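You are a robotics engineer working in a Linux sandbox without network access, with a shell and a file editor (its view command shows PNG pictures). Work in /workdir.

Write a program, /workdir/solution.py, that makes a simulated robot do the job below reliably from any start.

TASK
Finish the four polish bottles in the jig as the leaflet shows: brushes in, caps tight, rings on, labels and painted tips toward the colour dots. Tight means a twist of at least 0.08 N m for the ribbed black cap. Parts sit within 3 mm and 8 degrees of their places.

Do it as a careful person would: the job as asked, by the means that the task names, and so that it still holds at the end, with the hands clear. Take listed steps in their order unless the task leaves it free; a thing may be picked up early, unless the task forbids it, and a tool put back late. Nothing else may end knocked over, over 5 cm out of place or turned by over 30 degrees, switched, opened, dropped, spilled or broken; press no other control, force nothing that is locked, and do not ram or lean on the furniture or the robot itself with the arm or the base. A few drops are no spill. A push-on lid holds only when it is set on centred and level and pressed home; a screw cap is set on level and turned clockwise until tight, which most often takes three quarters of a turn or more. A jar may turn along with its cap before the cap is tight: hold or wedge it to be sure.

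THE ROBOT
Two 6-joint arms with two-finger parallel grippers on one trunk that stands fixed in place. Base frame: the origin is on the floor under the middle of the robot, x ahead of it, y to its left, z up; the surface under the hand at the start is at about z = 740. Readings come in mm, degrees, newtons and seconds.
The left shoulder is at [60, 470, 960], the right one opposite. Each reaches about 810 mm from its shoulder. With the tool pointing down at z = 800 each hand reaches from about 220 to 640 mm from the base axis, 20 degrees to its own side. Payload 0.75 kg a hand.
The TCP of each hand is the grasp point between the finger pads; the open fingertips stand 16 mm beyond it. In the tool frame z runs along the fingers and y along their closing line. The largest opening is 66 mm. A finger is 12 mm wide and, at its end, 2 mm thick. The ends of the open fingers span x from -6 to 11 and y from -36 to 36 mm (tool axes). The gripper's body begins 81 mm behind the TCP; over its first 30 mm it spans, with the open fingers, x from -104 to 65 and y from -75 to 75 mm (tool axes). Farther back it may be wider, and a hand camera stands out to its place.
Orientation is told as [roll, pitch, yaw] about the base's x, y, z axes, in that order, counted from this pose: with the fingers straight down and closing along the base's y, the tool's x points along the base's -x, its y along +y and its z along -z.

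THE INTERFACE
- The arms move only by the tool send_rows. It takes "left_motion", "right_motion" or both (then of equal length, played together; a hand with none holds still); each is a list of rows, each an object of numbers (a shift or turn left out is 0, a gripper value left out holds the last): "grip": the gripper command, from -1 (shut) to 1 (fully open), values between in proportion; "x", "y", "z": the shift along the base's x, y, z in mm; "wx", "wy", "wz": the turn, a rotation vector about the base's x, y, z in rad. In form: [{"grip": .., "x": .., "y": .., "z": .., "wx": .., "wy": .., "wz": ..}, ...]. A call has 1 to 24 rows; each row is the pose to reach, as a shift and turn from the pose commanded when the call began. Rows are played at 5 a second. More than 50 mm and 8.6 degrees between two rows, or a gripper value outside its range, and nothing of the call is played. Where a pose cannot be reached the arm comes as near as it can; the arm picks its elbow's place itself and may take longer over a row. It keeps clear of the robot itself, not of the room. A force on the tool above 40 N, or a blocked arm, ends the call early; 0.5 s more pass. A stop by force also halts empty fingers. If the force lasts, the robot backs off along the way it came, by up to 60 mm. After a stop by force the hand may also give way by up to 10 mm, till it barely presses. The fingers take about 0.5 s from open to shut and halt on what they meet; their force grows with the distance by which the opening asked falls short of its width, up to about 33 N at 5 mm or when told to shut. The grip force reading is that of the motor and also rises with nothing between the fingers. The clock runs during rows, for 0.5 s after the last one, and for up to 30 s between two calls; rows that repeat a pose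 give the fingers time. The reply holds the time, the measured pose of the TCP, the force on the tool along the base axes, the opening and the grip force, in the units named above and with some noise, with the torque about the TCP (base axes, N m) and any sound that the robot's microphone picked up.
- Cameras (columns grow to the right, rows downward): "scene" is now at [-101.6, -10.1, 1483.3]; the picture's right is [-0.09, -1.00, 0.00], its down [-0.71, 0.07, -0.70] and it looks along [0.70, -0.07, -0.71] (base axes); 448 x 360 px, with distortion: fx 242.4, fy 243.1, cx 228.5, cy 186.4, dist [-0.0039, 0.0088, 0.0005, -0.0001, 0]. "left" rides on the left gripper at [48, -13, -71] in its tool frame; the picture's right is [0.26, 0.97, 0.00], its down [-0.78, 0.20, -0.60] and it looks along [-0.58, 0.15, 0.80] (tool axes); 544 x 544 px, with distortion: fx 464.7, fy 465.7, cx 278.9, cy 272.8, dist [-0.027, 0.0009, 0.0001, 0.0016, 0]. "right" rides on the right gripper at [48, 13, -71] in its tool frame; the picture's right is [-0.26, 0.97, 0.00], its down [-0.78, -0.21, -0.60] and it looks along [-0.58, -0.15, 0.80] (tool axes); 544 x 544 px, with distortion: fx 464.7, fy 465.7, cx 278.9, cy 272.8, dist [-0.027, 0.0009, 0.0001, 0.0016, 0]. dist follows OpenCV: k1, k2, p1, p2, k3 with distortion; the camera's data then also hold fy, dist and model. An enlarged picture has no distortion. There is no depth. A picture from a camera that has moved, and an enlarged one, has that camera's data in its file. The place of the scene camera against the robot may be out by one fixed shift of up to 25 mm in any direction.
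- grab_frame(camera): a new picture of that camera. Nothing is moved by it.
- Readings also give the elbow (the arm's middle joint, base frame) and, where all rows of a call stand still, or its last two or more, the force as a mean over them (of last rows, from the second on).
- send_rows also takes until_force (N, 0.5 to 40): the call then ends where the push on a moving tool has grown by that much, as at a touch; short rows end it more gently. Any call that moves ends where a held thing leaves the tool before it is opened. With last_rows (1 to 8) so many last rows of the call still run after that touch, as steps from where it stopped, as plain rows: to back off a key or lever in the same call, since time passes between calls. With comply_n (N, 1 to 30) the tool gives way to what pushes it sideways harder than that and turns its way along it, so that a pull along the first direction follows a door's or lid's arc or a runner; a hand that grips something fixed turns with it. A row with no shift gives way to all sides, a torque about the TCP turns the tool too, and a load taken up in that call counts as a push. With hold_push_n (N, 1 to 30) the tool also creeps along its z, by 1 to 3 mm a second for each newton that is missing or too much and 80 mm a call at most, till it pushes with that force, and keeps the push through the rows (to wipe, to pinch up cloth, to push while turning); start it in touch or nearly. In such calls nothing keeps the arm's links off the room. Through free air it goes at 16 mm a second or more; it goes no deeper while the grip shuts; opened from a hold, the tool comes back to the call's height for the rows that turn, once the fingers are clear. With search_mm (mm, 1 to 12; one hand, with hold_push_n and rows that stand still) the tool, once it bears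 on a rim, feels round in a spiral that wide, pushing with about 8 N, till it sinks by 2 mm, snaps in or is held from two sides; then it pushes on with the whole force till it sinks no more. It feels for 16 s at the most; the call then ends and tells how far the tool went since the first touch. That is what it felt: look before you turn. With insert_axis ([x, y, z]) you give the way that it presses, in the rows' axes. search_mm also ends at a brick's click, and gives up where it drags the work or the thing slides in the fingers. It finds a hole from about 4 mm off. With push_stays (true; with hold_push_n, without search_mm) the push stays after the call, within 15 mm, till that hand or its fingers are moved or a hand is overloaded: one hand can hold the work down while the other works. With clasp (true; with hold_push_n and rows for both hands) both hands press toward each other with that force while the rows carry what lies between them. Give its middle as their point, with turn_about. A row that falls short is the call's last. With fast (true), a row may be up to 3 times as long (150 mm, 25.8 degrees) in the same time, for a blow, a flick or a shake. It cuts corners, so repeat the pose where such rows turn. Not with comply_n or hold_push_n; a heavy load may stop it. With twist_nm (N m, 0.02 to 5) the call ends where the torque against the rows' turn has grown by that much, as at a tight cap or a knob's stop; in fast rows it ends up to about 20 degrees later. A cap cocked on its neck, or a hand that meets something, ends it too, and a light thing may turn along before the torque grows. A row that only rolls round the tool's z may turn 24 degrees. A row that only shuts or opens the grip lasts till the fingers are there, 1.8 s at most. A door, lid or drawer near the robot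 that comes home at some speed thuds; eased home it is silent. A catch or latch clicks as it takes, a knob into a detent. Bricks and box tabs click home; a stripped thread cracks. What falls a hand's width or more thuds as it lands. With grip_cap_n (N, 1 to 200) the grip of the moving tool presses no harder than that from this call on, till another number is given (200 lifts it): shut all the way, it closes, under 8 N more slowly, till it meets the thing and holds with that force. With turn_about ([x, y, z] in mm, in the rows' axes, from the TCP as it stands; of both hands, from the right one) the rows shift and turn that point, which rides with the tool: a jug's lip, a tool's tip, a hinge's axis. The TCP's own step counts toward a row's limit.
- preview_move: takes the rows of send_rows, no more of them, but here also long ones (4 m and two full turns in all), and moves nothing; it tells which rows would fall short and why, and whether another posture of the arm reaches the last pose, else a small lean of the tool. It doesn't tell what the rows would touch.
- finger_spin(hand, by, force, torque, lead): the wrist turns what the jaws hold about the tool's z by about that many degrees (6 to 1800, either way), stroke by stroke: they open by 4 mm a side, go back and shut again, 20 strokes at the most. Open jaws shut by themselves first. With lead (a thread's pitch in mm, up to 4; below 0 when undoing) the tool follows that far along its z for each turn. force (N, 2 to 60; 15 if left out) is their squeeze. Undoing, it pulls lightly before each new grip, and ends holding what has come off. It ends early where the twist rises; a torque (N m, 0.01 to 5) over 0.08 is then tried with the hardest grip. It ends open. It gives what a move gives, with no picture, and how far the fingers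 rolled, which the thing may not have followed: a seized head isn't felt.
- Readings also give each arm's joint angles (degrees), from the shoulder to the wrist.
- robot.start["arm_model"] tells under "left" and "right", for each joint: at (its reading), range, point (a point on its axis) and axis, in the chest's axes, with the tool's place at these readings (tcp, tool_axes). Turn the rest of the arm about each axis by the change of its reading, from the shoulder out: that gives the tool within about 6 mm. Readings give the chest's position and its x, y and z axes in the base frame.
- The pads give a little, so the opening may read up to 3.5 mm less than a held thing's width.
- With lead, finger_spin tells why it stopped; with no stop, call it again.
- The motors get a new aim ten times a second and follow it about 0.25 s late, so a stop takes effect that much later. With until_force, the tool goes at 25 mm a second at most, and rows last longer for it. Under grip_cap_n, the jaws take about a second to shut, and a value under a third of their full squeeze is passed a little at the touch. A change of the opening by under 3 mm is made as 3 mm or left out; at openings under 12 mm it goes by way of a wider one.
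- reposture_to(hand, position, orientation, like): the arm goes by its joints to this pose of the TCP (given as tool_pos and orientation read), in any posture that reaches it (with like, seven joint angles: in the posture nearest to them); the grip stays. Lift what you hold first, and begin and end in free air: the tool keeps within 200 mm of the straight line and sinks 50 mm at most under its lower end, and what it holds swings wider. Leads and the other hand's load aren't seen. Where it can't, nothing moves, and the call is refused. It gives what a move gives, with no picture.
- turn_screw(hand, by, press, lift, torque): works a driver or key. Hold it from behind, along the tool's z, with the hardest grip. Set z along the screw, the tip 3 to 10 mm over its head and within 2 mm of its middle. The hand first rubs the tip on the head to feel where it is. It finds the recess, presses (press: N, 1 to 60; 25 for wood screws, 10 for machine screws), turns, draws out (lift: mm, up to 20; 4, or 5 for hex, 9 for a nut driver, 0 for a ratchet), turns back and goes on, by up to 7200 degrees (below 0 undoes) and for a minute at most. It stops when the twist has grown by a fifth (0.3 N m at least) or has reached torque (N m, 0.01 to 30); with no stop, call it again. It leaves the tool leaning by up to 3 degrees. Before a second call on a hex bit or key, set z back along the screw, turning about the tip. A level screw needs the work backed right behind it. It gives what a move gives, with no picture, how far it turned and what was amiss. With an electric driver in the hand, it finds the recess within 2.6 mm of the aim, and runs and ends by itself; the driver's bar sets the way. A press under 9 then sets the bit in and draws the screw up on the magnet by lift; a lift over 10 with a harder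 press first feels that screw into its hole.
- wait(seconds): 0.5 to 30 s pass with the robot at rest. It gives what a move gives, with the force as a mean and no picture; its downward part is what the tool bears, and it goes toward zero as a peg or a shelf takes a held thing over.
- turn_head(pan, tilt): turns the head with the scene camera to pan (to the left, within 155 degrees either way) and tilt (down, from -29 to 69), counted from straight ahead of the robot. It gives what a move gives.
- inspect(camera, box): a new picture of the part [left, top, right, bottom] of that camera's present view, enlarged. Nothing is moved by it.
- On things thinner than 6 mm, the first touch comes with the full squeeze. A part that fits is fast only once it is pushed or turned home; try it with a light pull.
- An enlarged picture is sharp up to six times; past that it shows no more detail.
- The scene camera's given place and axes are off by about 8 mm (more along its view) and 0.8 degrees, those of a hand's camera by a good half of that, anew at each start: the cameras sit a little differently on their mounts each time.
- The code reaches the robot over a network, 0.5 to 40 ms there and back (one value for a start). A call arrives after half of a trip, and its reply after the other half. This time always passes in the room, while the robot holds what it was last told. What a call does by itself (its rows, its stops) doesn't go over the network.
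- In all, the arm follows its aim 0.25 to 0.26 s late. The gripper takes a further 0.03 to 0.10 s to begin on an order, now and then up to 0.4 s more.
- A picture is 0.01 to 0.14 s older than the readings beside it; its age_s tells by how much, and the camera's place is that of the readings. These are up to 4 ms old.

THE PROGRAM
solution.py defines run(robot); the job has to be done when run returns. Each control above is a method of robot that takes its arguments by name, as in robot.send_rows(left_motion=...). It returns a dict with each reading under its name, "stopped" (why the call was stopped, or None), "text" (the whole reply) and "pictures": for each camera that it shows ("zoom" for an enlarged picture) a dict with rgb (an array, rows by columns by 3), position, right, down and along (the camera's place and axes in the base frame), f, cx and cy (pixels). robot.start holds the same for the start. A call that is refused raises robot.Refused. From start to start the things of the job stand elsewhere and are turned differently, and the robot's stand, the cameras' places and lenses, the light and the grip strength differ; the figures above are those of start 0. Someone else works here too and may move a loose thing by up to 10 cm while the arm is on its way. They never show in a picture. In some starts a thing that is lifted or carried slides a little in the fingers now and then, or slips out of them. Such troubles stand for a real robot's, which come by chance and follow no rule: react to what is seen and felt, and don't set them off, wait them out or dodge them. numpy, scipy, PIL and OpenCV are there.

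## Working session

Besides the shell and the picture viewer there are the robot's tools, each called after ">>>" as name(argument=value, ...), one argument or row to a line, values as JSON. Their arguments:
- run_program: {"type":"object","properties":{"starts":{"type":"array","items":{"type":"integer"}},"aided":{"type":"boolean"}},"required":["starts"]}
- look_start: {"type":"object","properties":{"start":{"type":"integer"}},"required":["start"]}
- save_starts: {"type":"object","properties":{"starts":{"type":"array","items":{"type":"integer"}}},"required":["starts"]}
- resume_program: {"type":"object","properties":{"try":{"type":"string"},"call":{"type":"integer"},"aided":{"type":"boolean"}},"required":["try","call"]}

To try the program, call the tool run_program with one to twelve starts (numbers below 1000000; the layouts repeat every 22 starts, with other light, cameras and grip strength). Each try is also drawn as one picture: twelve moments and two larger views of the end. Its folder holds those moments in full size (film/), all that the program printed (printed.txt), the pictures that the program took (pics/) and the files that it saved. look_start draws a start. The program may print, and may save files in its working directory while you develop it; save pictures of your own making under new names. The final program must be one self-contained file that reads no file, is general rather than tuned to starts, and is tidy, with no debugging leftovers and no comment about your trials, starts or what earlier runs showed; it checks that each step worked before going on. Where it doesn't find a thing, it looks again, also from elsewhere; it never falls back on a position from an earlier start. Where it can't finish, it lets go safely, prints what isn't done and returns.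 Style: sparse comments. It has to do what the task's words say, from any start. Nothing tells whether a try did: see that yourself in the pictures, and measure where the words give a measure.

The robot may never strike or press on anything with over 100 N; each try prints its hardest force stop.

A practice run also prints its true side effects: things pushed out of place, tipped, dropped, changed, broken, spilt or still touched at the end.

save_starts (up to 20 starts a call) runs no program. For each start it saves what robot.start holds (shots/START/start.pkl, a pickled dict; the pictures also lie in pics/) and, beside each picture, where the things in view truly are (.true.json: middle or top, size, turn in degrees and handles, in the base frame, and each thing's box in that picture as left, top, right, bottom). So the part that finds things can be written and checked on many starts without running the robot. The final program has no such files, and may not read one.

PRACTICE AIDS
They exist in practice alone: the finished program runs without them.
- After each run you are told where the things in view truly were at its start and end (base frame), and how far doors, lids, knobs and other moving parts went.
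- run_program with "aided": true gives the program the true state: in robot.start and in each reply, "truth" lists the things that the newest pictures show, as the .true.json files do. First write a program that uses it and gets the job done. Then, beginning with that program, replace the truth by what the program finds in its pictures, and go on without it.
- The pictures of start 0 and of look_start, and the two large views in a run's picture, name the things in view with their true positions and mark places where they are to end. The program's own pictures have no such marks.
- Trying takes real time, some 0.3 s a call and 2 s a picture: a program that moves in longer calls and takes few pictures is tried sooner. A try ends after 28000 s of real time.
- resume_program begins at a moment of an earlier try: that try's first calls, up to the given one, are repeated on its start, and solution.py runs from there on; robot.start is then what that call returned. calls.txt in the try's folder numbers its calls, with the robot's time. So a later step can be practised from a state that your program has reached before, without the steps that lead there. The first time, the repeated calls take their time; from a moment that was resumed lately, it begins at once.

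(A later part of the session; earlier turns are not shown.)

View /workdir/m1.png

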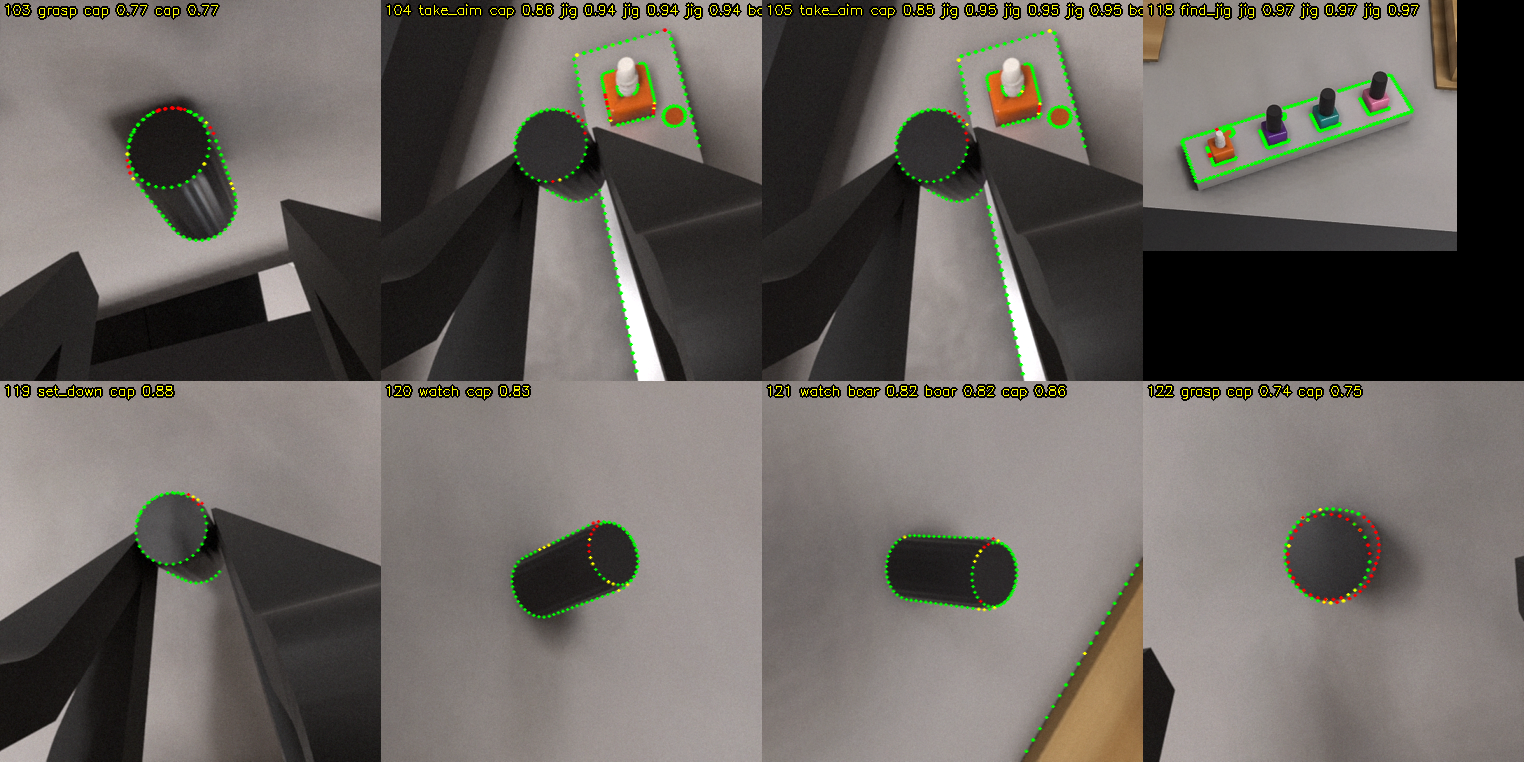

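```bash
cd /workdir && cat dev/track.py; cat dev/mv.py; python3 dev/mv.py 046_start1019 944 978 | cut -c1-260
```

```text
# track RUN name : when the true places of things changed
exec(open('/workdir/dev/common.py').read())
L=load(sys.argv[1]);seen=[]
for i,v in enumerate(L['views']):
    for t in v['truth'] or []:
        if sys.argv[2] in t['name']:
            c=np.array(t['centre'])
            if all(n!=t['name'] or norm(c-s)>4 for n,s in seen): seen.append((t['name'],c));print(i,v['n'],v['cam'],v['tag'],t['name'],t['centre'],t['yaw'],t['tilt'])
import sys
exec(open('/workdir/dev/common.py').read())
L=load(sys.argv[1]+'*')
for n,k,r in L['moves']:
    if int(sys.argv[2])<=n<=int(sys.argv[3]):
        a='left' if 'left_motion' in k else 'right'
        m=k[a+'_motion']
        print(n,a,'d',np.round([m[c] for c in 'xyz'],1),'g%.1f'%m['grip'],'pos',r[a+'_tool_pos'],r[a+'_orientation'],'F',r[a+'_contact_force'],'M',r[a+'_moment'],'op',r[a+'_opening'],(r.get('stopped') or '')[:50])
944 right d [ 2.8  2.4 33.6] g-1.0 pos [302.8, -191.0, 774.5] [0.6, -41.3, 164.6] F [6.8, 3.1, -5.5] M [0.15, -0.14, -0.06] op 18.8 
945 right d [ -1.1 186.3  88. ] g-1.0 pos [301.1, -8.3, 852.1] [28.0, 27.3, -8.2] F [-0.3, -0.4, -4.8] M [0.01, -0.08, 0.01] op 18.8 
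946 right d [-11.3  41.9  26.7] g-1.0 pos [291.1, 34.6, 878.1] [3.8, 42.2, -60.4] F [-0.2, -1.3, -4.5] M [0.08, -0.1, -0.01] op 18.8 
948 right d [ -4.8  68.5 -47.8] g-1.0 pos [287.3, 103.7, 841.1] [4.4, 42.3, -60.1] F [-5.8, -10.2, 1.6] M [0.05, -0.06, -0.05] op 18.8 
949 right d [ -0.4  -1.7 -14.8] g-1.0 pos [288.6, 104.5, 830.3] [4.8, 42.6, -60.0] F [0.7, 0.8, 3.3] M [-0.09, 0.05, 0.05] op 18.8 
950 right d [-0.3 -0.1  0.3] g-1.0 pos [289.1, 104.4, 831.3] [4.8, 42.6, -59.8] F [0.8, 1.1, 3.3] M [-0.13, 0.05, 0.02] op 18.8 
951 right d [-0.6 -0.1 -0.3] g-1.0 pos [288.6, 103.9, 831.3] [4.8, 42.5, -59.9] F [1.4, 1.5, 3.4] M [-0.1, 0.1, 0.02] op 18.8 
952 right d [-0.2  0.2 -4. ] g-1.0 pos [288.8, 104.1, 827.2] [4.8, 42.5, -60.0] F [0.9, 0.9, 3.6] M [-0.08, 0.03, 0.02] op 18.8 
953 right d [-0.4  0.1 -6. ] g-1.0 pos [287.0, 102.9, 819.0] [4.1, 42.2, -60.3] F [-1.5, -4.2, 3.8] M [-0.44, -0.22, 0.03] op 18.8 
954 right d [ 0.5  0.7 -6.2] g-1.0 pos [287.9, 104.0, 819.3] [4.3, 42.4, -60.5] F [-5.5, -9.5, 10.9] M [-1.12, -0.38, -0.19] op 18.8 
955 right d [ 0.  -0.  -3.8] g-1.0 pos [288.1, 104.8, 819.5] [4.4, 42.5, -60.5] F [-5.6, -11.2, 13.7] M [-1.55, -0.5, -0.36] op 18.8 
956 right d [ 7.8  1.9 49. ] g-1.0 pos [287.9, 104.5, 837.0] [3.7, 42.1, -60.7] F [0.1, 0.8, -5.4] M [0.07, -0.04, 0.01] op 18.8 
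957 right d [ -2.2 -75.5  30.5] g-1.0 pos [288.5, 33.8, 877.5] [3.8, 42.5, -60.5] F [6.0, 9.2, -3.4] M [-0.06, -0.05, -0.09] op 18.8 
959 right d [ -3.5  74.9 -42.1] g-1.0 pos [288.4, 103.8, 843.4] [4.8, 42.4, -60.0] F [-5.9, -10.5, 2.5] M [0.09, -0.02, -0.02] op 18.8 
960 right d [ -1.4  -2.  -17.2] g-1.0 pos [289.1, 104.5, 831.8] [4.7, 42.6, -60.0] F [2.0, 1.1, 3.2] M [-0.1, 0.09, 0.04] op 18.8 
961 right d [-0.5 -0.2 -0.6] g-1.0 pos [288.9, 103.8, 829.7] [4.9, 42.4, -59.7] F [-0.3, -0.9, 2.8] M [-0.05, 0.08, 0.04] op 18.8 
962 right d [-0.4  0.2  0.7] g-1.0 pos [288.3, 104.8, 831.6] [4.5, 42.4, -60.0] F [1.0, 1.1, 3.2] M [-0.08, -0.01, 0.07] op 18.8 
963 right d [ 0.  -0.3 -4. ] g-1.0 pos [288.1, 104.8, 827.7] [4.4, 42.5, -60.3] F [1.3, 1.4, 3.3] M [-0.12, 0.07, 0.0] op 18.8 
964 right d [ 0.1 -0.3 -6. ] g-1.0 pos [287.4, 104.1, 821.4] [4.3, 42.4, -60.3] F [0.7, -0.4, 1.9] M [-0.13, 0.05, 0.04] op 18.8 
965 right d [ 0.4 -0.  -6.4] g-1.0 pos [287.6, 104.6, 819.9] [4.5, 42.6, -60.2] F [-3.8, -5.8, 9.0] M [-1.0, -0.28, -0.17] op 18.8 
966 right d [ 0.   0.  -3.4] g-1.0 pos [288.1, 105.2, 820.1] [4.7, 42.8, -60.2] F [-3.4, -5.9, 11.9] M [-1.59, -0.54, -0.41] op 18.8 
967 right d [ 7.7  2.4 48.4] g-1.0 pos [287.5, 103.5, 837.9] [3.7, 42.6, -60.9] F [0.6, 2.8, -6.2] M [0.12, -0.05, -0.05] op 18.8 
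968 right d [ -1.6 -74.7  29.7] g-1.0 pos [289.4, 33.0, 877.7] [4.1, 41.9, -59.9] F [6.3, 9.1, -4.1] M [-0.06, -0.08, -0.07] op 18.8 
970 right d [ -4.2  75.8 -42. ] g-1.0 pos [288.2, 104.3, 842.7] [4.8, 42.7, -60.0] F [-6.3, -10.7, 2.2] M [0.09, -0.14, 0.02] op 18.8 
971 right d [ -1.1  -2.5 -16.2] g-1.0 pos [289.3, 104.9, 831.6] [4.8, 42.6, -59.9] F [1.7, 1.3, 3.2] M [-0.1, 0.07, 0.02] op 18.8 
972 right d [-0.5 -0.5 -0.3] g-1.0 pos [288.0, 104.5, 830.1] [4.5, 42.6, -60.2] F [0.8, -0.1, 2.7] M [-0.07, 0.04, 0.02] op 18.8 
973 right d [ 0.2 -0.2 -4. ] g-1.0 pos [287.7, 104.0, 827.5] [4.6, 42.7, -60.1] F [0.6, 1.1, 2.2] M [-0.08, 0.02, 0.0] op 18.8 
974 right d [ 0.3  0.  -6. ] g-1.0 pos [286.7, 102.6, 818.9] [4.0, 42.1, -60.0] F [-6.5, -11.5, 4.1] M [-0.18, -0.21, -0.17] op 18.8 
975 right d [ 0.8  0.8 -5.6] g-1.0 pos [287.8, 103.9, 819.3] [4.3, 42.3, -59.8] F [-5.2, -11.3, 9.4] M [-1.08, -0.44, -0.22] op 18.8 
976 right d [-0.  -0.  -3.3] g-1.0 pos [290.7, 105.5, 820.5] [4.8, 42.6, -60.1] F [-3.0, -6.5, 13.6] M [-1.89, -0.69, -0.49] op 18.8 
977 right d [-0.2  0.4 43.9] g-1.0 pos [288.1, 103.4, 838.3] [4.2, 42.1, -60.3] F [6.4, 10.2, -4.6] M [0.11, -0.07, -0.05] op 18.8 
978 right d [ 1.6  2.  60.9] g-1.0 pos [288.7, 104.9, 894.2] [3.9, 42.1, -60.5] F [0.3, 0.4, -5.2] M [0.12, -0.04, -0.02] op 18.8 
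```

```bash
cd /workdir && cat src/10_shapes.py | sed -n 1,200p; ls runs/046_start1019 | head -20
```

```text
# ------------------------------------------------------------------ shapes

def circle(r, z, n=32, centre=(0, 0)):
    a = np.arange(n) * 2 * np.pi / n
    return np.stack([centre[0] + r * np.cos(a), centre[1] + r * np.sin(a), np.full(n, float(z))], 1)


def lathe(*profile):
    return np.vstack([circle(r, z) for r, z in profile])


def block(xs, ys, zs, rounding=0.0):
    if not rounding:
        return grid(xs, ys, zs)
    lats = np.radians([0, 30, 60, 90])
    ball = np.vstack([circle(np.cos(a), np.sin(a), 16)[:5] for a in lats])
    sides = grid(*[(-1, 1)] * 3)
    cores = grid(xs, ys, zs) - rounding * sides
    return np.unique(np.round(cores[:, None] + rounding * ball * sides[:, None], 3).reshape(-1, 3), axis=0)


def skin(xs, ys, zs, step):
    points = grid(*[np.linspace(a, b, int((b - a) / step) + 2) for a, b in (xs, ys, zs)])
    return points[np.any((points == points.min(0)) | (points == points.max(0)), 1)]


FACETS = unit(np.vstack([circle(1, 0, 16), circle(1, 1, 8), circle(1, -1, 8), Z, -Z]))


class Solid:
    """A convex piece: its corner points, its bounding planes and its tone. A rooted one has no underside."""

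    def __init__(self, points, tone=None, traced=True, rooted=False):
        self.points, self.tone, self.traced = np.asarray(points, float), tone, traced
        own = ConvexHull(self.points).equations[:, :3] if len(points) <= 16 else np.zeros((0, 3))
        self.normals = np.unique(np.round(np.vstack([own, FACETS]), 4), axis=0)
        self.normals = self.normals[(self.normals[:, 2] > -0.1) | (not rooted)]
        self.extent = (self.points @ self.normals.T).max(0)
        self.centre = (self.points.min(0) + self.points.max(0)) / 2
        self.radius = norm(self.points - self.centre).max()

    def distance(self, points):
        return (points @ self.normals.T - self.extent).max(-1)

    def surface(self, step=5.0):
        """Points spread over its faces."""
        middle = self.points.mean(0)
        rays = skin(*zip(self.points.min(0), self.points.max(0)), step) - middle
        slope = np.maximum(rays @ self.normals.T, 1e-9)
        return middle + rays * ((self.extent - middle @ self.normals.T) / slope).min(1)[:, None]

    def entry(self, origin, rays, grow=0.0):
        """How far along each ray it enters the solid; infinite if it misses."""
        slope = rays @ self.normals.T
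        at = (self.extent + grow - origin @ self.normals.T) / np.where(np.abs(slope) < 1e-9, 1e-9, slope)
        enter = np.where(slope < 0, at, 0).max(-1)
        return np.where(enter < np.where(slope >= 0, at, np.inf).min(-1), enter, np.inf)


class Mark:
    """A closed line on a face, with the tone to its left; a bore's rim shows only through its window."""

    def __init__(self, points, facing=Z, tone=None, step=2.0, window=None):
        points = np.asarray(points, float)
        sides = np.roll(points, -1, 0) - points
        counts = np.maximum(1, np.round(norm(sides) / step)).astype(int)
        self.points = np.vstack([p + s * ((np.arange(n) + 0.5) / n)[:, None]
                                 for p, s, n in zip(points, sides, counts)])
        self.along = np.repeat(unit(sides), counts, 0)
        self.facing, self.tone, self.window = np.asarray(facing, float), tone, window


class Shape:
    """Solids and marks, with the attitudes in which the thing may be found."""

    def __init__(self, name, solids, marks=(), step=1.5, attitudes=()):
        self.name, self.solids, self.marks, self.step = name, solids, list(marks), step
        self.attitudes, self.tone = attitudes, solids[0].tone
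        self.points = np.vstack([s.points for s in solids])
        self.radius = norm(self.points).max()
        self.surface = np.vstack([solid.surface() for solid in solids]) if len(attitudes) else self.points


class Body:
    """A shape with its pose and the covariance of that pose."""

    def __init__(self, shape, T, cov=None):
        self.shape, self.T = shape, T
        self.cov = spread(5, 5, 5, 5, 5, 5) if cov is None else cov

    @property
    def at(self):
        return self.T[:3, 3]


def square(x, y, a, b, z):
    return [(x - a, y - b, z), (x + a, y - b, z), (x + a, y + b, z), (x - a, y + b, z)]


JIG_TOP = TABLE + 25
POCKET_DEPTH = 16.0
POCKETS = np.array([((i - 1.5) * 72, 3, 0) for i in range(4)])
BOTTLE_SEATS = POCKETS + Z * (24 - POCKET_DEPTH)
SEATS = {"bottle": 0.0, "brush": 11.4, "cap": 38.0, "ring": 17.0}
DOTS = POCKETS + (-18, -26, 0)
JIG = Shape("jig", [Solid(block((-150, 150), (-33, 33), (-25, 0)), traced=False, rooted=True)],
            [Mark(square(0, 0, 150, 33, 0), step=5)]
            + [Mark(square(x, y, 14.85, 14.85, 0), step=3.3) for x, y, _ in POCKETS]
            + [Mark(circle(6.9, 0, 20, dot), tone=colour) for dot, colour in zip(DOTS, COLOURS)])


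def attitudes(*groups):
    return np.array([turn(Z * azimuth) @ turn(Y * tilt) @ turn(Z * spin)
                     for tilts, azimuths, spins in groups for tilt, azimuth, spin in grid(tilts, azimuths, spins)])


def around(step, end=360):
    return np.arange(0, end, step)


BOTTLE_ATTITUDES = attitudes(([0], around(10, 90), [0]), ([90], around(12), [0]),
                             ([22, 48, 70], around(20), [0, 30, 60]))
RING_ATTITUDES = attitudes(([0, 180], around(15), [0]), ([25], around(60), around(20)),
                           ([90], around(20), [-70, 70]))
LABEL = np.array([(-10, -14.2, -6.6), (10, -14.2, -6.6), (10, -14.2, 7.4), (-10, -14.2, 7.4)])


def bottle(colour, labelled=False):
    """The label is on its -y face."""
    solids = [Solid(block((-14, 14), (-14, 14), (-24, 12), 3), colour), Solid(lathe((6.2, 12.5), (6.2, 24)), "white")]
    marks = [Mark(circle(4.2, 24, 16))] + [Mark(LABEL, -Y, "white")] * labelled
    return Shape("bottle", solids, marks, attitudes=BOTTLE_ATTITUDES)


def ring(colour):
    """The painted tip points along -y."""
    edge = ((5.4, -14), (6.3, -16.5), (6.8, -20), (6.5, -29), (5.1, -32.4), (2.7, -35.2), (0.6, -36.6), (0, -14))
    nail = [(side * x, y, 5.4 - 3.4 * (x / 6.8) ** 2) for x, y in edge for side in (-1, 1)]
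    marks = [Mark(circle(10.9, z)[::-1], tone=colour, window=(10.9, -z)) for z in (-5, 5)]
    return Shape("ring", [Solid(lathe((14, -5), (14, 5)), colour), Solid(nail, colour)], marks,
                 attitudes=RING_ATTITUDES)


CAP = Shape("cap", [Solid(lathe((9.9, -18), (9.9, 15.4), (8.9, 18)), "black")],
            [Mark(circle(8.9, 18, 16)), Mark(circle(6.6, -18, 16)[::-1], -Z, "black")],
            attitudes=attitudes(([0], [0], [0]), ([90], around(10, 180), [0]), ([68], around(20), [0])))
BRUSH = Shape("brush", [Solid(lathe((4.5, 14.1), (4.5, 25), (3.75, 26)), "white"),
                        Solid(lathe((6, 12.6), (6, 14.1)), "white"),
                        Solid(lathe((3.7, 12.6), (3.7, 9.6), (1.5, 5.6)), "white"),
                        Solid(lathe((1.5, 5.6), (1.5, -14.4)), "white"),
                        Solid(lathe((1.5, -14.4), (2.4, -22.7), (1.5, -26)), "black")],
              step=1.0, attitudes=attitudes(([85], around(8), [0])))
BRISTLES = Z * -20.5
BOTTLE_BOARD = Shape("board", [Solid(block((-135, 135), (-75, 75), (-8, 0), 1), "wood", rooted=True)], step=6)
BRUSH_BOARD = Shape("board", [Solid(block((-135, 135), (-70, 70), (-8, 0), 1), "wood", rooted=True),
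                              Solid(block((-125, 125), (21, 51), (0, 42)), "wood", traced=False)],
                    [Mark(square(0, 36, 125, 15, 42), step=6)], step=6)
RACK_HOLES = np.array([(x, 36, 29.4) for x in (-99, -33, 33, 99)])


def finger(side, opening):
    h = opening / 2
    corners = np.vstack([grid((-1.6, 8.4), (h, h + 1.8), (16,)), grid((-28.6, 28), (h + 7.5,), (-60,)),
                         grid((-25, 23.6), (h + 35.3,), (-60,))])
    return corners * (1, side, 1)


def fingers(opening):
    return Shape("fingers", [Solid(finger(side, opening), "black") for side in (-1, 1)])


HAND_BODY = np.vstack([skin((-30, 30), (-78, 78), (-105, -78), 24), skin((40, 68), (-27, 27), (-100, -70), 24),
                       skin((-115, -30), (-27, 27), (-145, -100), 30), circle(42, -150, 8), circle(42, -210, 8)])


def finger_points(opening):
    points = []
    for side in (-1, 1):
        tip, root = finger(side, opening).reshape(2, 2, 2, 3)
        root = root.swapaxes(0, 1)
        for z in (16, 11, 6, 0, -7, -15, -24, -35, -48, -60):
            back, front = tip + (root - tip) * (16 - z) / 76
            points += [back + (front - back) * k for k in np.linspace(0, 1, 4)]
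    return np.vstack(points)
calls.txt
film
film.png
log.pkl
log.txt
pics
printed.txt
solution.py
state_1011.pkl
state_1015.pkl
state_1049.pkl
state_1053.pkl
state_1063.pkl
state_1070.pkl
state_1074.pkl
state_1080.pkl
state_1084.pkl
state_1090.pkl
state_1094.pkl
state_1100.pkl
```

```bash
cd /workdir && cat src/45_grasps.py; cat src/40_space.py
```

```text
# ------------------------------------------------------------------ grasps

TILTS = np.arange(-135, 136, 9)
HOVER = 50.0
STAND_OFF = pose(Z * -45)


def pinches(shape, closings, width, holds):
    """Tool poses in the thing's frame for each closing line and each (contact, depth, cost)."""
    axes = np.array([turn(y * tilt) @ np.stack([np.cross(y, z), y, z], 1)
                     for y in closings for z in [X if abs(y[2]) > 0.5 else -Z]
                     for tilt in (around(9) if abs(y[2]) > 0.5 else TILTS)])
    found = []
    for contact, depth, cost in holds:
        tools = poses_from(np.array(contact) - axes @ (PAD[0], 0, depth), axes)
        points = carried(tools, finger_points(width + 1.5))
        clear = np.min([solid.distance(points).min(1) for solid in shape.solids], 0) > 0
        found.append((tools[clear], np.full(clear.sum(), width), np.full(clear.sum(), float(cost))))
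    return found


@functools.cache
def grasps(kind):
    """Tool poses in the part's frame, the widths that they hold and how much they are to be avoided."""
    def level(*azimuths):
        return [turn(Z * azimuth) @ X for azimuth in azimuths]

    if kind == "bottle":
        shape = bottle(None)
        found = (pinches(shape, level(*around(90)), 28.0, [(Z * 3, 9.5, 0), (Z * -3, 8, 0.2), (Z * 5, 12, 0.6)])
                 + pinches(shape, level(*around(15)), 12.4, [(Z * 18.5, 12, 2.0)])
                 + pinches(shape, (Z, -Z), 48.0, [(Z * 0, 9, 1.0)]))
    elif kind == "cap":
        found = (pinches(CAP, level(*around(15)), 19.8, [(Z * 5, 7, 0), (Z * 2, 11, 0.3)])
                 + pinches(CAP, (Z, -Z), 36.0, [(Z * 0, 10, 1.0)]))
        for tools, _, costs in found:
            costs += 1.5 * (angle(tools[:, :3, :3] @ (LENS - PAD), Z) < 10)  # seen end on, its tilt would not show
    elif kind == "ring":
        found = []
        for azimuth in range(-48, 49, 12):
            skew = abs(azimuth) / 70
            holds = [(Z * 0, 12.7, skew), (Z * 1.5, 13, skew + 0.5), (Z * 2.5, 14, skew + 1.2)]
            found += pinches(ring(None), level(azimuth, azimuth + 180), 28.0, holds)
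        found += pinches(ring(None), (Y, -Y), 50.6, [((0, -11.3, 4), 10.5, 5.0)])
    else:
        found = pinches(BRUSH, level(*around(15)), 9.0, [(Z * 20.5, 11.5, 0), (Z * 21.5, 13, 0.4), (Z * 21, 14.5, 1.5)])
        for tools, _, costs in found:
            costs += 3.5 * (tools[:, 2, 0] > 0.2)  # the head would hide the stem from the hand's camera
    return tuple(np.concatenate(column) for column in zip(*found))


def hand_points(opening):
    return np.vstack([finger_points(opening), HAND_BODY])


def hull(points):
    return points[ConvexHull(points).vertices]


def hemmed(tools, costs, bodies):
    """The costs of tool poses, raised where the back of the hand comes near something."""
    ok = np.isfinite(costs)
    spare = room(tools[ok], HAND_BODY[::3], bodies, 20)
    costs[ok] += np.where(spare < 6, np.inf, 2 * ramp(spare, 20, 6))
    return costs


def strain(arm, tools, rise=25.0):
    """How awkward tool poses are; infinite if they, or those somewhat above, are out of reach."""
    q, above = arm.joints(tools), arm.joints(shifted(tools, Z * np.array(rise)[..., None]))
    spare = np.minimum(q - JOINT_LOW, JOINT_HIGH - q)
    tilt = angle(tools[..., :3, 2], -Z)
    cost = (ramp(spare, 15, 0).sum(-1) + 2 * ramp(above[..., 2], 38, 24) + (tilt / 50) ** 2
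            + ramp(tools[..., 2, 0], 0, -0.7) + np.abs(q[..., 5]) / 400 + np.abs(q[..., 3]) / 90)
    ok = within_limits(q) & within_limits(above) & (tilt < 75)
    ok[ok] = (tools[ok][:, 2, :3] @ hull(hand_points(20)).T).min(1) + tools[ok][:, 2, 3] > TABLE + 1
    return np.where(ok, cost, np.inf)


def blindness(arm, tools):
    """How badly the hand's camera looks down on what the fingers hold."""
    slant = angle(tools[..., :3, :3] @ (arm.mount()[:3, 3] - PAD), Z)
    return np.where(slant > 62, np.inf, 2 * ramp(slant, 42, 62))


def crowding(tool, width, bodies, back):
    """The best opening for coming to a pose from that far back, and how tight it is; infinite if it hits."""
    best = (np.inf, None)
    poses = np.array([tool] + [shifted(tool, Z * 5 + back * share) for share in (0, 0.3, 0.6, 1)])
    for extra in (16, 8):
        opening = min(width + extra, 66)
        d = distances(carried(poses, hand_points(opening)), bodies, 12)
        if d.min() > 0.5:
            fine = len(finger_points(opening))
            cost = 1.5 * ramp(d[1:, :fine].min(), 5.5, 0) + 2 * ramp(d[:, fine:].min(), 12, 0) + 0.8 * (extra < 10)
            best = min(best, (cost, opening), key=lambda option: option[0])
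            if cost < 0.8:
                break
    return best


def resting(part, spot, R):
    T = pose((*spot, 0), R)
    return shifted(T, Z * (TABLE - apply(T, part.shape.points)[:, 2].min()))


def stages(part, spots):
    """Poses in which a part can be put down for a new grasp."""
    kinds = [np.eye(3)] * (part.kind != "brush")
    if part.kind == "brush" or (part.kind != "ring" and part.T[2, 2] < 0.7):
        lowest = min(range(4), key=lambda k: quarter(part.T, k)[2, 0])
        kinds.append(turn(Y * 90) @ turn(Z * -90 * lowest))
    return np.array([resting(part, spot, turn(Z * yaw) @ R) for spot in spots for R in kinds for yaw in around(18)])


class Move:
    """One grasp and the pose to which it carries the part."""

    def __init__(self, arm, reach, grasp, width, opening, target, final, cost):
        self.arm, self.reach, self.grasp, self.width, self.opening = arm, reach, grasp, width, opening
        self.target, self.final, self.cost = target, final, cost


def plan_move(arm, part, goals, spots, bodies, rise, slant=0.0, direct=True):
    """The first move of the cheapest way to one of the goals, or None. The grasp may be askew by the slant."""
    tools, widths, flaws = grasps(part.kind)
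    askew = [np.eye(4)] if not slant else [inv(part.T) @ moved(part.T, np.r_[0, 0, 0, axis * slant])
                                           for axis in (X, -X, Y, -Y, Z, -Z)]
    targets = np.concatenate([goals, stages(part, spots).reshape(-1, 4, 4)])
    final = np.arange(len(targets)) < len(goals)
    poses = targets[:, None] @ tools
    heights, weights = np.where(final, HOVER, 25)[:, None], np.where(final, 1.5, 0.7)[:, None]
    placing = hemmed(poses, weights * strain(arm, poses, heights), bodies)
    placing[final] += blindness(arm, poses[final])
    onward = np.where(final, 0, np.inf)
    for _ in range(2):
        onward[~final] = (placing[~final] + flaws + (placing + onward[:, None]).min(0)).min(1) + 2.5
    if not direct:
        onward[final] = np.inf
    placing = placing + onward[:, None]
    poses = part.T @ np.array(askew)[:, None] @ tools
    picking = np.where(within_limits(arm.joints(poses @ STAND_OFF)), strain(arm, poses, rise) + flaws, np.inf)
    total = picking + placing.min(0)
    best = None
    for variant, i in zip(*np.unravel_index(np.argsort(total, axis=None)[:500], total.shape)):
        if total[variant, i] >= (best.cost if best else np.inf):
            break
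        reach = askew[variant] @ tools[i]
        tool = part.T @ reach
        tight, opening = crowding(tool, widths[i] + slant / 3, bodies, -tool[:3, 2] * 40)
        for k in np.argsort(placing[:, i])[:6 * (opening is not None)]:
            cost = picking[variant, i] + tight + placing[k, i]
            if cost < (best.cost if best else np.inf):
                cost += crowding(targets[k] @ tools[i], widths[i] - 6, bodies, Z * 40)[0]
            if cost < (best.cost if best else np.inf):
                best = Move(arm, reach, tools[i], widths[i], opening, targets[k], final[k], cost)
    return best


# ------------------------------------------------------- drawing the jig near

SHOULDERS = np.array([(60, 470), (60, -470)])
JIG_RIM = np.vstack([grid(np.linspace(-150, 150, 9), (-33, 33)), grid((-150, 150), (0,))])


def plane(states, points):
    """Points of the jig for states of x, y and yaw in radians."""
    c, s = np.cos(states[..., None, 2]), np.sin(states[..., None, 2])
    x, y = points[..., 0], points[..., 1]
    return np.stack([c * x - s * y, s * x + c * y], -1) + states[..., None, :2]


def state_of(T):
    return np.r_[T[:2, 3], np.radians(heading(T[:3, 0]))]


def remoteness(states):
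    """By how many millimetres the jig misses a place where the arms can work upright over all its pockets."""
    pockets = plane(states, POCKETS)
    reach = norm(pockets[..., None, :] - SHOULDERS)
    return (np.maximum(reach.min(-1).max(-1) - 555, 0) + np.maximum(reach.max((-1, -2)) - 645, 0)
            + np.maximum(305 - pockets[..., 0].min(-1), 0))


def dragged(states, pins, ends, spin_radius, steps=10):
    """The states through which the jig slides while a pin in it is drawn straight to a point."""
    track = []
    for left in range(steps, 0, -1):
        arm = plane(states, pins[:, None])[:, 0] - states[:, :2]
        step = (ends - states[:, :2] - arm) / left
        shift = ((spin_radius ** 2 * step + arm * np.sum(arm * step, 1, keepdims=True))
                 / (spin_radius ** 2 + np.sum(arm ** 2, 1, keepdims=True)))
        states = states + np.c_[shift, (arm[:, 0] * shift[:, 1] - arm[:, 1] * shift[:, 0]) / spin_radius ** 2]
        track.append(states)
    return np.array(track)


def plan_pull(T, slots, bodies):
    """The first of the pulls that bring the jig near: the arm's number, the pocket and where it is drawn to."""
    taken = np.ones((300, 400), np.uint8)
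    for body in bodies:
        for solid in body.shape.solids:
            stamp(taken, (apply(body.T, solid.points)[:, 1::-1] + (600, 0)) / 3, 0)
    free = cv2.distanceTransform(taken, cv2.DIST_L2, 3) * 3

    def clearance(states):
        cells = np.int32((plane(states, JIG_RIM) + (0, 600)) / 3 + 0.5)
        return free[np.clip(cells[..., 0], 0, 299), np.clip(cells[..., 1], 0, 399)].min(-1)

    steps = np.vstack([circle(length, 0, 24) for length in (30, 55, 85, 120, 160, 200)])[:, :2]
    states, spent, firsts, best = state_of(T)[None], np.zeros(1), None, (np.inf, None)
    for _ in range(4):
        parent, slot, step = np.int32(grid(range(len(states)), slots, range(len(steps)))).T
        starts = plane(states[parent], POCKETS[slot, None])[:, 0]
        ends = starts + steps[step]
        reach = np.maximum(*(norm(points[:, None] - SHOULDERS) for points in (starts, ends)))
        keep = (reach.min(1) < 650) & (starts[:, 0] > 222) & (ends[:, 0] > 250) & (ends[:, 0] < 580)
        parent, slot, step, ends, reach = (column[keep] for column in (parent, slot, step, ends, reach))
        tracks = np.array([dragged(states[parent], POCKETS[slot], ends, radius) for radius in (80, 110)])
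        squeeze = np.maximum(np.minimum(clearance(states)[parent], 18) - clearance(tracks), 0).mean(1).max(0)
        spent = (spent[parent] + 12 + 0.04 * norm(steps[step]) + 12 * squeeze + 0.3 * np.maximum(reach.min(1) - 600, 0)
                 + 40 * np.abs(tracks[0, -1, :, 2] - tracks[1, -1, :, 2]))
        firsts = np.c_[reach.argmin(1), slot, ends] if firsts is None else firsts[parent]
        states = tracks[:, -1].mean(0)
        total = spent + 1.5 * remoteness(states)
        _, distinct = np.unique(np.round(states[np.argsort(total)] / (35, 35, 0.3)), axis=0, return_index=True)
        beam = np.argsort(total)[np.sort(distinct)[:30]]
        if not len(beam):
            break
        best = min(best, (total[beam[0]], firsts[beam[0]]), key=lambda option: option[0])
        states, spent, firsts = states[beam], spent[beam], firsts[beam]
    if best[1] is None:
        raise Trouble("the jig is out of reach")
    return int(best[1][0]), int(best[1][1]), best[1][2:]


# ---------------------------------------------------------------- free space

def fixture(*spans):
    return Body(Shape("fixture", [Solid(block(*spans))]), np.eye(4))


STAND = fixture((-200, 188), (-700, 700), (700, 838))
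CLUTTER = fixture((200, 800), (-500, 520), (700, 802))


def distances(points, bodies, far=30.0, floor=TABLE):
    """How far each point is from the table and the bodies, counted up to a limit."""
    cloud = points.reshape(-1, 3)
    d = np.minimum(cloud[:, 2] - floor, far)
    x, y, z = np.ascontiguousarray(cloud.T)
    for body in bodies:
        for solid in body.shape.solids:
            corners = apply(body.T, solid.points)
            low, high = corners.min(0) - far, corners.max(0) + far
            near = np.flatnonzero((z < high[2]) & (x > low[0]) & (x < high[0]) & (y > low[1]) & (y < high[1]))
            if len(near):
                d[near] = np.minimum(d[near], solid.distance(apply(inv(body.T), cloud[near])))
    return d.reshape(points.shape[:-1])


def carried(poses, points):
    return points @ np.swapaxes(poses[..., :3, :3], -1, -2) + poses[..., None, :3, 3]


def room(poses, points, bodies, far=30.0):
    """For each tool pose, the least distance of the points that ride on it."""
    return np.concatenate([distances(carried(poses[i:i + 200], points), bodies, far).min(-1)
                           for i in range(0, len(poses), 200)] + [[]])


def poses_from(places, axes):
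    T = np.zeros(np.broadcast_shapes(places.shape[:-1], axes.shape[:-2]) + (4, 4))
    T[..., :3, :3], T[..., :3, 3], T[..., 3, 3] = axes, places, 1
    return T


def raised(arm, q, height):
    """Joint angles with the tool that much higher, drawn in as far as the reach asks."""
    T = arm.tool(q)
    inward = -unit((T[:3, 3] - HAND * T[:3, 2] - arm.shoulder) * (1, 1, 0))
    for pull in (0, 4, 10, 20, 40):
        up = arm.joints(shifted(T, Z * height + inward * pull))
        if within_limits(up):
            return up
    return q - np.degrees(height / 550) * np.eye(6)[1]


def route(arm, goal, points, groups, margin=22.0):
    """Corners of a low path to the joint angles that keeps clear of each group of bodies."""
    def rooms(poses):
        return np.array([room(poses, points, bodies) for bodies in groups])

    start, end = rooms(np.array([arm.tool(), arm.tool(goal)])).T[..., None] - 2
    heights = sorted(itertools.product((0, 25, 55, 90, 140), repeat=2), key=lambda h: max(h) + sum(h))
    best = (-np.inf, None)
    for first, second in heights:
        corners = np.array([arm.q, raised(arm, arm.q, first), raised(arm, goal, second), goal])
        legs = [np.linspace(a, b, int(np.abs(b - a).max() / 2) + 2) for a, b in zip(corners, corners[1:])]
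        poses = np.array([arm.tool(q) for q in np.vstack(legs)])
        run = np.r_[0, np.cumsum(norm(np.diff(carried(poses, circle(36, 16, 4)), axis=0)).max(1))]
        wanted = np.minimum(np.minimum(start + 0.25 * run, end + 0.25 * (run[-1] - run)), margin)
        upright = np.r_[np.ones(len(legs[0])), np.zeros(len(legs[1])), np.ones(len(legs[2]))] > 0
        wanted[:, upright] = np.minimum(np.minimum(start, end), 6)
        spare = np.min(rooms(poses) - wanted)
        if spare >= 0:
            return corners[1:]
        best = max(best, (spare, corners[1:]), key=lambda option: option[0])
    if best[0] < -12:
        raise Trouble("no clear path")
    return best[1]


POSTURES = np.array([aim(azimuth, tilt, roll) for tilt in (0, 12, 24, 36, 48, 58)
                     for azimuth in range(0, 360, 20 if tilt else 360) for roll in range(-180, 180, 20)])


def viewpoints(arm, at, distance):
    """Joint angles, tool poses and camera places from which a point shows between the fingers."""
    mount = arm.mount()
    sight = mount[:3, :3] @ unit(np.array([0, -0.12, 1]))
    eyes = at - distance * POSTURES @ sight
    poses = poses_from(eyes - POSTURES @ mount[:3, 3], POSTURES)
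    q = arm.joints(poses)
    keep = within_limits(q) & (np.abs(q[:, 3]) < 70) & (eyes[:, 2] > at[2] + 0.35 * distance)
    return q[keep], poses[keep], eyes[keep]
```

```bash
cd /workdir && cat src/20_vision.py; sed -n 200,260p src/10_shapes.py; cat dev/common.py
```

```text
# ------------------------------------------------------------------ vision

def ramp(value, low, high):
    return np.clip((value - low) / (high - low), 0, 1)


def white_balance(rgb):
    """Channel gains that give the plain surroundings one and the same warm grey."""
    pixels = np.float32(rgb[::3, ::3]).reshape(-1, 3)
    top = pixels.max(1)
    plain = pixels[(top > 0.6 * np.percentile(top, 85)) & (pixels.min(1) > 0.7 * top)]
    return np.float32((1, 0.95, 0.93)) / np.median(plain / plain[:, :1], 0)


class View:
    """An undistorted picture with the pose of its camera."""

    def __init__(self, rgb, f, centre, T, screens=(), slop=1.5):
        self.image = np.float32(rgb) * np.float32(160 / max(np.percentile(rgb[::4, ::4].max(2), 85), 60))
        self.f, self.centre, self.T, self.screens = f, np.array(centre, float), T, list(screens)
        self.size = np.array(rgb.shape[1::-1])
        self.slop, self.tones = slop, {}

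    @property
    def eye(self):
        return self.T[:3, 3]

    def renew(self):
        """Takes over what has been learnt about the camera's place since."""
        change = self.camera.place(self.q) @ inv(self.T)
        for body in [self] + self.screens:
            body.T = change @ body.T

    def project(self, points):
        p = (points - self.eye) @ self.T[:3, :3]
        return self.f * p[..., :2] / np.maximum(p[..., 2:], 1.0) + self.centre

    def rays(self, uv):
        uv = np.asarray(uv, float)
        return unit(np.concatenate([(uv - self.centre) / self.f, np.ones_like(uv[..., :1])], -1)) @ self.T[:3, :3].T

    def on_level(self, uv, z):
        rays = self.rays(uv)
        return self.eye + rays * ((z - self.eye[2]) / np.minimum(rays[..., 2], -1e-3))[..., None]

    def scale(self, point):
        """Pixels for a millimetre at that place."""
        return self.f / np.maximum((point - self.eye) @ self.T[:3, 2], 1.0)

    def shows(self, uv, border=3):
        return np.all((uv >= border) & (uv < self.size - border), -1)

    def tone(self, name):
        """For each pixel, how well it matches a tone, from 0 to 1."""
        if not self.tones:
            self.smooth = cv2.GaussianBlur(self.image, (0, 0), 0.8)
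            self.tones["hsv"] = cv2.split(cv2.cvtColor(self.smooth, cv2.COLOR_RGB2HSV))
        if name not in self.tones:
            self.tones[name] = np.float32(tone_match(name, *self.tones["hsv"]))
        return self.tones[name]

    def blobs(self, name, least, known=(), thick=1):
        """Middles and areas of the patches of a tone, leaving out thin lines and the known clouds of points."""
        mask = np.uint8(self.tone(name) > 0.5)
        for points in known:
            stamp(mask, self.project(points.mean(0) + (points - points.mean(0)) * 1.15), 0)
        if thick > 1:
            mask = cv2.morphologyEx(mask, cv2.MORPH_CLOSE, np.ones((thick // 2, thick // 2)))
            mask = cv2.morphologyEx(mask, cv2.MORPH_OPEN, cv2.getStructuringElement(cv2.MORPH_ELLIPSE, (thick, thick)))
        _, _, stats, centres = cv2.connectedComponentsWithStats(mask)
        keep = np.flatnonzero(stats[1:, 4] >= least) + 1
        return centres[keep], stats[keep, 4]


def stamp(canvas, uv, value):
    cv2.fillConvexPoly(canvas, np.int32(np.round(cv2.convexHull(np.float32(uv)) * 8)), value, shift=3)


def tone_match(name, hue, sat, value):
    def band(middle, width):
        return ramp(np.abs(wrap(hue - middle)), width + 4, width - 4)

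    if name == "black":
        return ramp(value + sat * value, 125, 85)
    if name == "white":
        return ramp(sat, 0.35, 0.2) * ramp(value, 60, 100)
    lit = ramp(sat * value, 8, 20)
    if name == "pink":
        return band(335, 22) * ramp(sat, 0.22, 0.34) * lit
    if name == "teal":
        return band(178, 30) * ramp(sat, 0.22, 0.38) * lit
    if name == "purple":
        return band(275, 28) * ramp(sat, 0.25, 0.4) * lit
    if name == "orange":
        return band(12, 14) * ramp(sat, 0.58, 0.7) * lit
    return band(33, 10) * ramp(sat, 0.28, 0.4) * lit


def sample(image, uv):
    uv = np.float32(uv)
    return cv2.remap(image, uv[..., 0], uv[..., 1], cv2.INTER_LINEAR, borderMode=cv2.BORDER_REPLICATE)


def hidden(eye, points, bodies, tones=None, skip=None, grow=1.5):
    """Which points lie behind one of the bodies, or before one of their own tone."""
    reach = norm(points - eye)
    rays = (points - eye) / reach[:, None]
    out = np.zeros(len(points), bool)
    for body in bodies:
        origin, local = apply(inv(body.T), eye), rays @ body.T[:3, :3]
        for solid in body.shape.solids:
            to = solid.centre - origin
            near = np.flatnonzero(to @ to - (local @ to) ** 2 < (solid.radius + grow) ** 2)
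            if skip is not None:
                near = near[skip[near] != id(solid)]
            if len(near):
                entry = solid.entry(origin, local[near], grow)
                out[near] |= entry < reach[near] - 2 * grow - 0.5
                if tones is not None and solid.tone:
                    out[near] |= np.isfinite(entry) & (tones[near] == solid.tone)
    return out


def outline(view, shape, T, others=()):
    """Points on the visible edges of a shape, their outward normals in the picture, their tones."""
    pieces = []
    for solid in shape.solids:
        if solid.traced:
            points = apply(T, solid.points)
            uv = view.project(points)
            loop = cv2.convexHull(np.float32(uv), returnPoints=False)[:, 0]
            loop = np.r_[loop, loop[0]]
            run = np.r_[0, np.cumsum(norm(np.diff(uv[loop], axis=0)) + 1e-6)]
            count = int(np.clip(run[-1] / view.scale(points.mean(0)) / shape.step, 12, 160))
            at = np.interp((np.arange(count) + 0.5) / count * run[-1], run, np.arange(len(run)))
            a, b = points[loop[at.astype(int)]], points[loop[at.astype(int) + 1]]
            pieces.append((a + (b - a) * (at % 1)[:, None], unit(b - a), solid.tone, id(solid)))
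    for mark in shape.marks:
        rays = unit(apply(inv(T), view.eye) - mark.points)
        rise = rays @ mark.facing
        keep = rise > 0.15
        if mark.window:
            radius, level = mark.window
            keep = norm((mark.points * rays[:, 2:] + rays * (level - mark.points[:, 2:]))[:, :2]) < radius * abs(rise)
        along = -mark.along * np.sign(rise)[:, None] @ T[:3, :3].T
        pieces.append((apply(T, mark.points[keep]), along[keep], mark.tone, id(shape.solids[0]) if mark.window else 0))
    counts = [len(piece[0]) for piece in pieces]
    points, along = (np.vstack([piece[i] for piece in pieces]) for i in (0, 1))
    tones = np.repeat(np.array([piece[2] for piece in pieces], object), counts)
    owners = np.repeat([piece[3] for piece in pieces], counts)
    uv = view.project(points)
    normals = unit(view.project(points + 0.1 * along) - uv)[:, ::-1] * (1, -1)
    keep = view.shows(uv) & ~hidden(view.eye, points, others, tones)
    traced = owners != 0
    if len(shape.solids) > 1:
        keep &= ~hidden(view.eye, points, [Body(shape, T)], np.where(traced, tones, None), owners, 0.1)
    return points[keep], normals[keep], tones[keep]


def find_edges(view, uv, normals, tones, radius):
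    """Offset along each normal to the likeliest edge, and how clear that edge is."""
    view.tone("black")
    pitch = max(0.5, radius / 12, min(radius, 5) / 4)
    steps = np.arange(-radius - 5 * pitch, radius + 5.1 * pitch, pitch)
    line = uv[:, None] + normals[:, None] * steps[:, None]
    aside = normals[:, None, ::-1] * (1.5, -1.5)
    profile = sum(sample(view.smooth, line + k * aside) for k in (-1, 0, 1)) / 3
    slope = norm(profile[:, 2:] - profile[:, :-2]) / np.sqrt(2 * pitch)
    before, here, after = slope[:, 3:-5], slope[:, 4:-4], slope[:, 5:-3]
    clear = ramp(here, 1.2, 6) * ((here >= before) & (here > after))
    for tone in set(tones) - {None}:
        rows = tones == tone
        match = profile[rows].max(2) if tone == "black" else sample(view.tone(tone), line[rows])
        inside = (match[:, :-10] + match[:, 2:-8]) / 2
        outside = (match[:, 8:-2] + match[:, 10:]) / 2
        if tone == "black":
            clear[rows] *= ramp(inside / (outside + 5), 0.95, 0.7) * ramp(inside, 135, 95)
        else:
            least = 0.8 * inside if tone == "white" else 0.5 * (1 - outside)
            clear[rows] *= np.maximum(ramp(inside - outside, 0, 0.5), least)
    offsets = steps[5:-5]
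    best = (clear * np.minimum(here, 40) ** 0.3 * np.exp(-(offsets / radius) ** 2)).argmax(1)
    a, b, c, clear = (m[np.arange(len(uv)), best] for m in (before, here, after, clear))
    return offsets[best] + pitch * np.clip((a - c) / np.minimum(2 * (a - 2 * b + c), -1e-6), -1, 1), clear


def pixel_motion(view, points, normals, about):
    """How far points move along their normals in the picture for each part of a step."""
    p = (points - view.eye) @ view.T[:3, :3]
    g = np.c_[normals, -np.sum(normals * p[:, :2], 1) / p[:, 2]] * (view.f / p[:, 2:]) @ view.T[:3, :3].T
    return np.hstack([g, np.radians(np.cross(points - about, g))])


class Fit:
    """A shape drawn onto the edges in pictures, starting from a guess with its covariance.

    The pose is the one that the first picture shows; each other camera may be off a little.
    """

    def __init__(self, views, shape, guess, cov, others=(), reach=4.0, start=None):
        self.shape, self.T, self.cov = shape, guess if start is None else start, cov
        self.score, self.count = 0.0, 0
        prior = np.linalg.inv(block_diag(cov, *[spread(*[view.slop] * 3, 0.3, 0.3, 0.3) for view in views[1:]]))
        slips = np.zeros((len(views), 6))
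        for stage in np.geomspace(reach, 0.6, int(2.5 + 2 * np.log(reach / 0.6))):
            traces = [self.trace(view, moved(self.T, slip), stage, others) for view, slip in zip(views, slips)]
            counts = [len(trace[0]) for trace in traces]
            if counts[0] < 10:
                return
            points, motion, offset, clear = (np.concatenate(column) for column in zip(*traces))
            source = np.repeat(np.arange(len(views)), counts)
            J = np.hstack([motion] + [motion * (source == i)[:, None] for i in range(1, len(views))])
            drift = np.r_[gap(self.T, guess, self.T[:3, 3]), slips[1:].ravel()]
            step = np.zeros(len(prior))
            for width in (0.4, 0.25, 0.15, 0.15):
                weight = 11 * clear / (1 + ((offset - J @ step) / width) ** 2)
                info = (J.T * weight) @ J
                step = np.linalg.solve(info + prior, (J.T * weight) @ offset - prior @ drift)
            self.T = moved(self.T, step[:6])
            slips[1:] += step[6:].reshape(-1, 6)
        good = clear / (1 + ((offset - J @ step) / 0.5) ** 4)
        self.scores = [good[source == i].sum() / max(count, 1) for i, count in enumerate(counts)]
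        self.score, self.count = good.sum() / (len(points) + 2), counts[0]
        self.info, self.cov = info[:6, :6], np.linalg.inv(info + prior)[:6, :6]
        self.poses = [moved(self.T, slip) for slip in slips]

    @property
    def evidence(self):
        return (self.score - 0.4) * self.count

    def trace(self, view, T, reach, others):
        """Edge points, how they move and how far off they are, in units of the search radius."""
        points, normals, tones = outline(view, self.shape, T, view.screens + list(others))
        if not len(points):
            return points, np.zeros((0, 6)), np.zeros(0), np.zeros(0)
        radius = max(2.0, reach * view.scale(T[:3, 3]))
        offset, clear = find_edges(view, view.project(points), normals, tones, radius)
        return points, pixel_motion(view, points, normals, T[:3, 3]) / radius, offset / radius, clear
import sys,glob,pickle,json,os,time
sys.path.insert(0,'/workdir/dev')
def source(upto=89):
    return ''.join(open(f).read() for f in sorted(glob.glob('/workdir/src/[0-9]*.py')) if int(os.path.basename(f)[:2])<=upto)
for _f in sorted(glob.glob('/workdir/src/[0-9]*.py')):
    if int(os.path.basename(_f)[:2])<=89: exec(compile(open(_f).read().replace('self.poses = [moved(self.T, slip) for slip in slips]','self.poses = [moved(self.T, slip) for slip in slips]; self.points, self.source, self.good = points, source, good'),_f,'exec'))
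np.set_printoptions(precision=2,suppress=True,linewidth=200)
def canvas(v,sc=1): return cv2.resize(np.uint8(np.clip(v.image,0,255)),None,fx=sc,fy=sc,interpolation=cv2.INTER_CUBIC)
def dots_on(im,uv,col=(255,0,0),sc=1,r=1.0):
    for p in uv:
        if np.all(np.abs(p)<5000): cv2.circle(im,(int(((p[0]+.5)*sc-.5)*16),int(((p[1]+.5)*sc-.5)*16)),int(16*r),col,-1,cv2.LINE_AA,4)
    return im
def fit_on(im,v,f,sc=1,k=0):
    if f.count:
        m=f.source==k;uv=v.project(f.points[m]);g=f.good[m];dots_on(im,uv[g>.6],(0,255,0),sc);dots_on(im,uv[(g<=.6)&(g>.3)],(255,255,0),sc);dots_on(im,uv[g<=.3],(255,0,0),sc)
    return im
def text_on(im,t,y=14): cv2.putText(im,t,(3,y),0,.45,(0,0,0),3);cv2.putText(im,t,(3,y),0,.45,(255,255,0),1);return im
def show(ims,nc=2,out='/workdir/m1.png',sc=1):
    h=max(i.shape[0] for i in ims);w=max(i.shape[1] for i in ims)
    W=np.zeros((h*((len(ims)+nc-1)//nc),w*nc,3),np.uint8)
    for k,i in enumerate(ims): W[(k//nc)*h:(k//nc)*h+i.shape[0],(k%nc)*w:(k%nc)*w+i.shape[1]]=i
    if sc!=1: W=cv2.resize(W,None,fx=sc,fy=sc,interpolation=cv2.INTER_AREA)
    cv2.imwrite(out,W[...,::-1])
def load(run):
    d=glob.glob(f'/workdir/runs/{run}')[0];L=pickle.load(open(d+'/log.pkl','rb'))
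    fs=sorted(glob.glob(d+'/pics/*_zoom.png'),key=lambda f:int(os.path.basename(f).split('_')[0]))
    for v,f in zip(L['views'],fs[len(fs)-len(L['views'])==1:]): v['file']=f
    for v in L['views']: v['wb']=v['balance'] if 'balance' in v else _wb(d,v['cam'])
    return L
import functools
@functools.cache
def _wb(d,cam): return white_balance(cv2.imread(f'{d}/pics/000_{cam}.png')[...,::-1])
def view_of(v):
    w=View(cv2.imread(v['file'])[...,::-1]*v['wb'],v['f'],v['c'],v['T'],[Body(fingers(v['opening']),v['tool'])] if v['cam']!='scene' else [],4 if v['cam']=='scene' else 1.5);w.meta=v;return w

def state(run,n):
    class U(pickle.Unpickler):
        def persistent_load(s,k): return None if k in('robot','none') else globals()[k]
    return U(open(glob.glob(f'/workdir/runs/{run}')[0]+f'/state_{n}.pkl','rb')).load()
def replay(L,i,sc=1):
    """The picture with the edge points of all the fits that were made first on it."""
    v=L['views'][i];w=view_of(v);im=canvas(w,sc);t=[]
    for name,uv,g,score in v.get('fits',[]):
        dots_on(im,uv[g>.6],(0,255,0),sc);dots_on(im,uv[(g<=.6)&(g>.3)],(255,255,0),sc);dots_on(im,uv[g<=.3],(255,0,0),sc);t.append(f'{name[:4]} {score:.2f}')
    return text_on(im,f"{i} {v['tag']} "+' '.join(t))
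def relocate(B,L,part,ids):
    """Runs locate on logged pictures."""
    it=iter(ids)
    def watch(*a,**k):
        try: return view_of(L['views'][next(it)])
        except StopIteration: return view_of(L['views'][ids[-1]])
    B.watch=watch
    d=detect
    def det(*a,**k):
        f=d(*a,**k); print('   detect',f and round(f.score,2),f and np.round(f.scores,2)); return f
    globals()['detect']=det
    try: B.locate(part)
    except Trouble as t: print(t)
    finally: globals()['detect']=d
    print(part.colour,part.kind,part.at,'tilt %.0f'%angle(part.T[:3,2],Z),part.oriented)
def refix(B):
    B.fixtures=[STAND]; B.find_board=lambda s,side:B.boards[side<0]; B.head.look=lambda *a:None
    g=globals(); r=g['racked_brushes']; keep=list(B.parts); g['racked_brushes']=lambda *a:[]
    B.find_boards(); g['racked_brushes']=r; B.parts=keep
def told(B,m,part): return f'{m.arm.name} final {m.final} cost {m.cost:.1f} w {m.width} open {m.opening:.0f} tilt {angle((part.T@m.reach)[:3,2],-Z):.0f}/{angle((m.target@m.grasp)[:3,2],-Z):.0f} q {m.arm.joints(part.T@m.reach)} {m.arm.joints(m.target@m.grasp)}'
```

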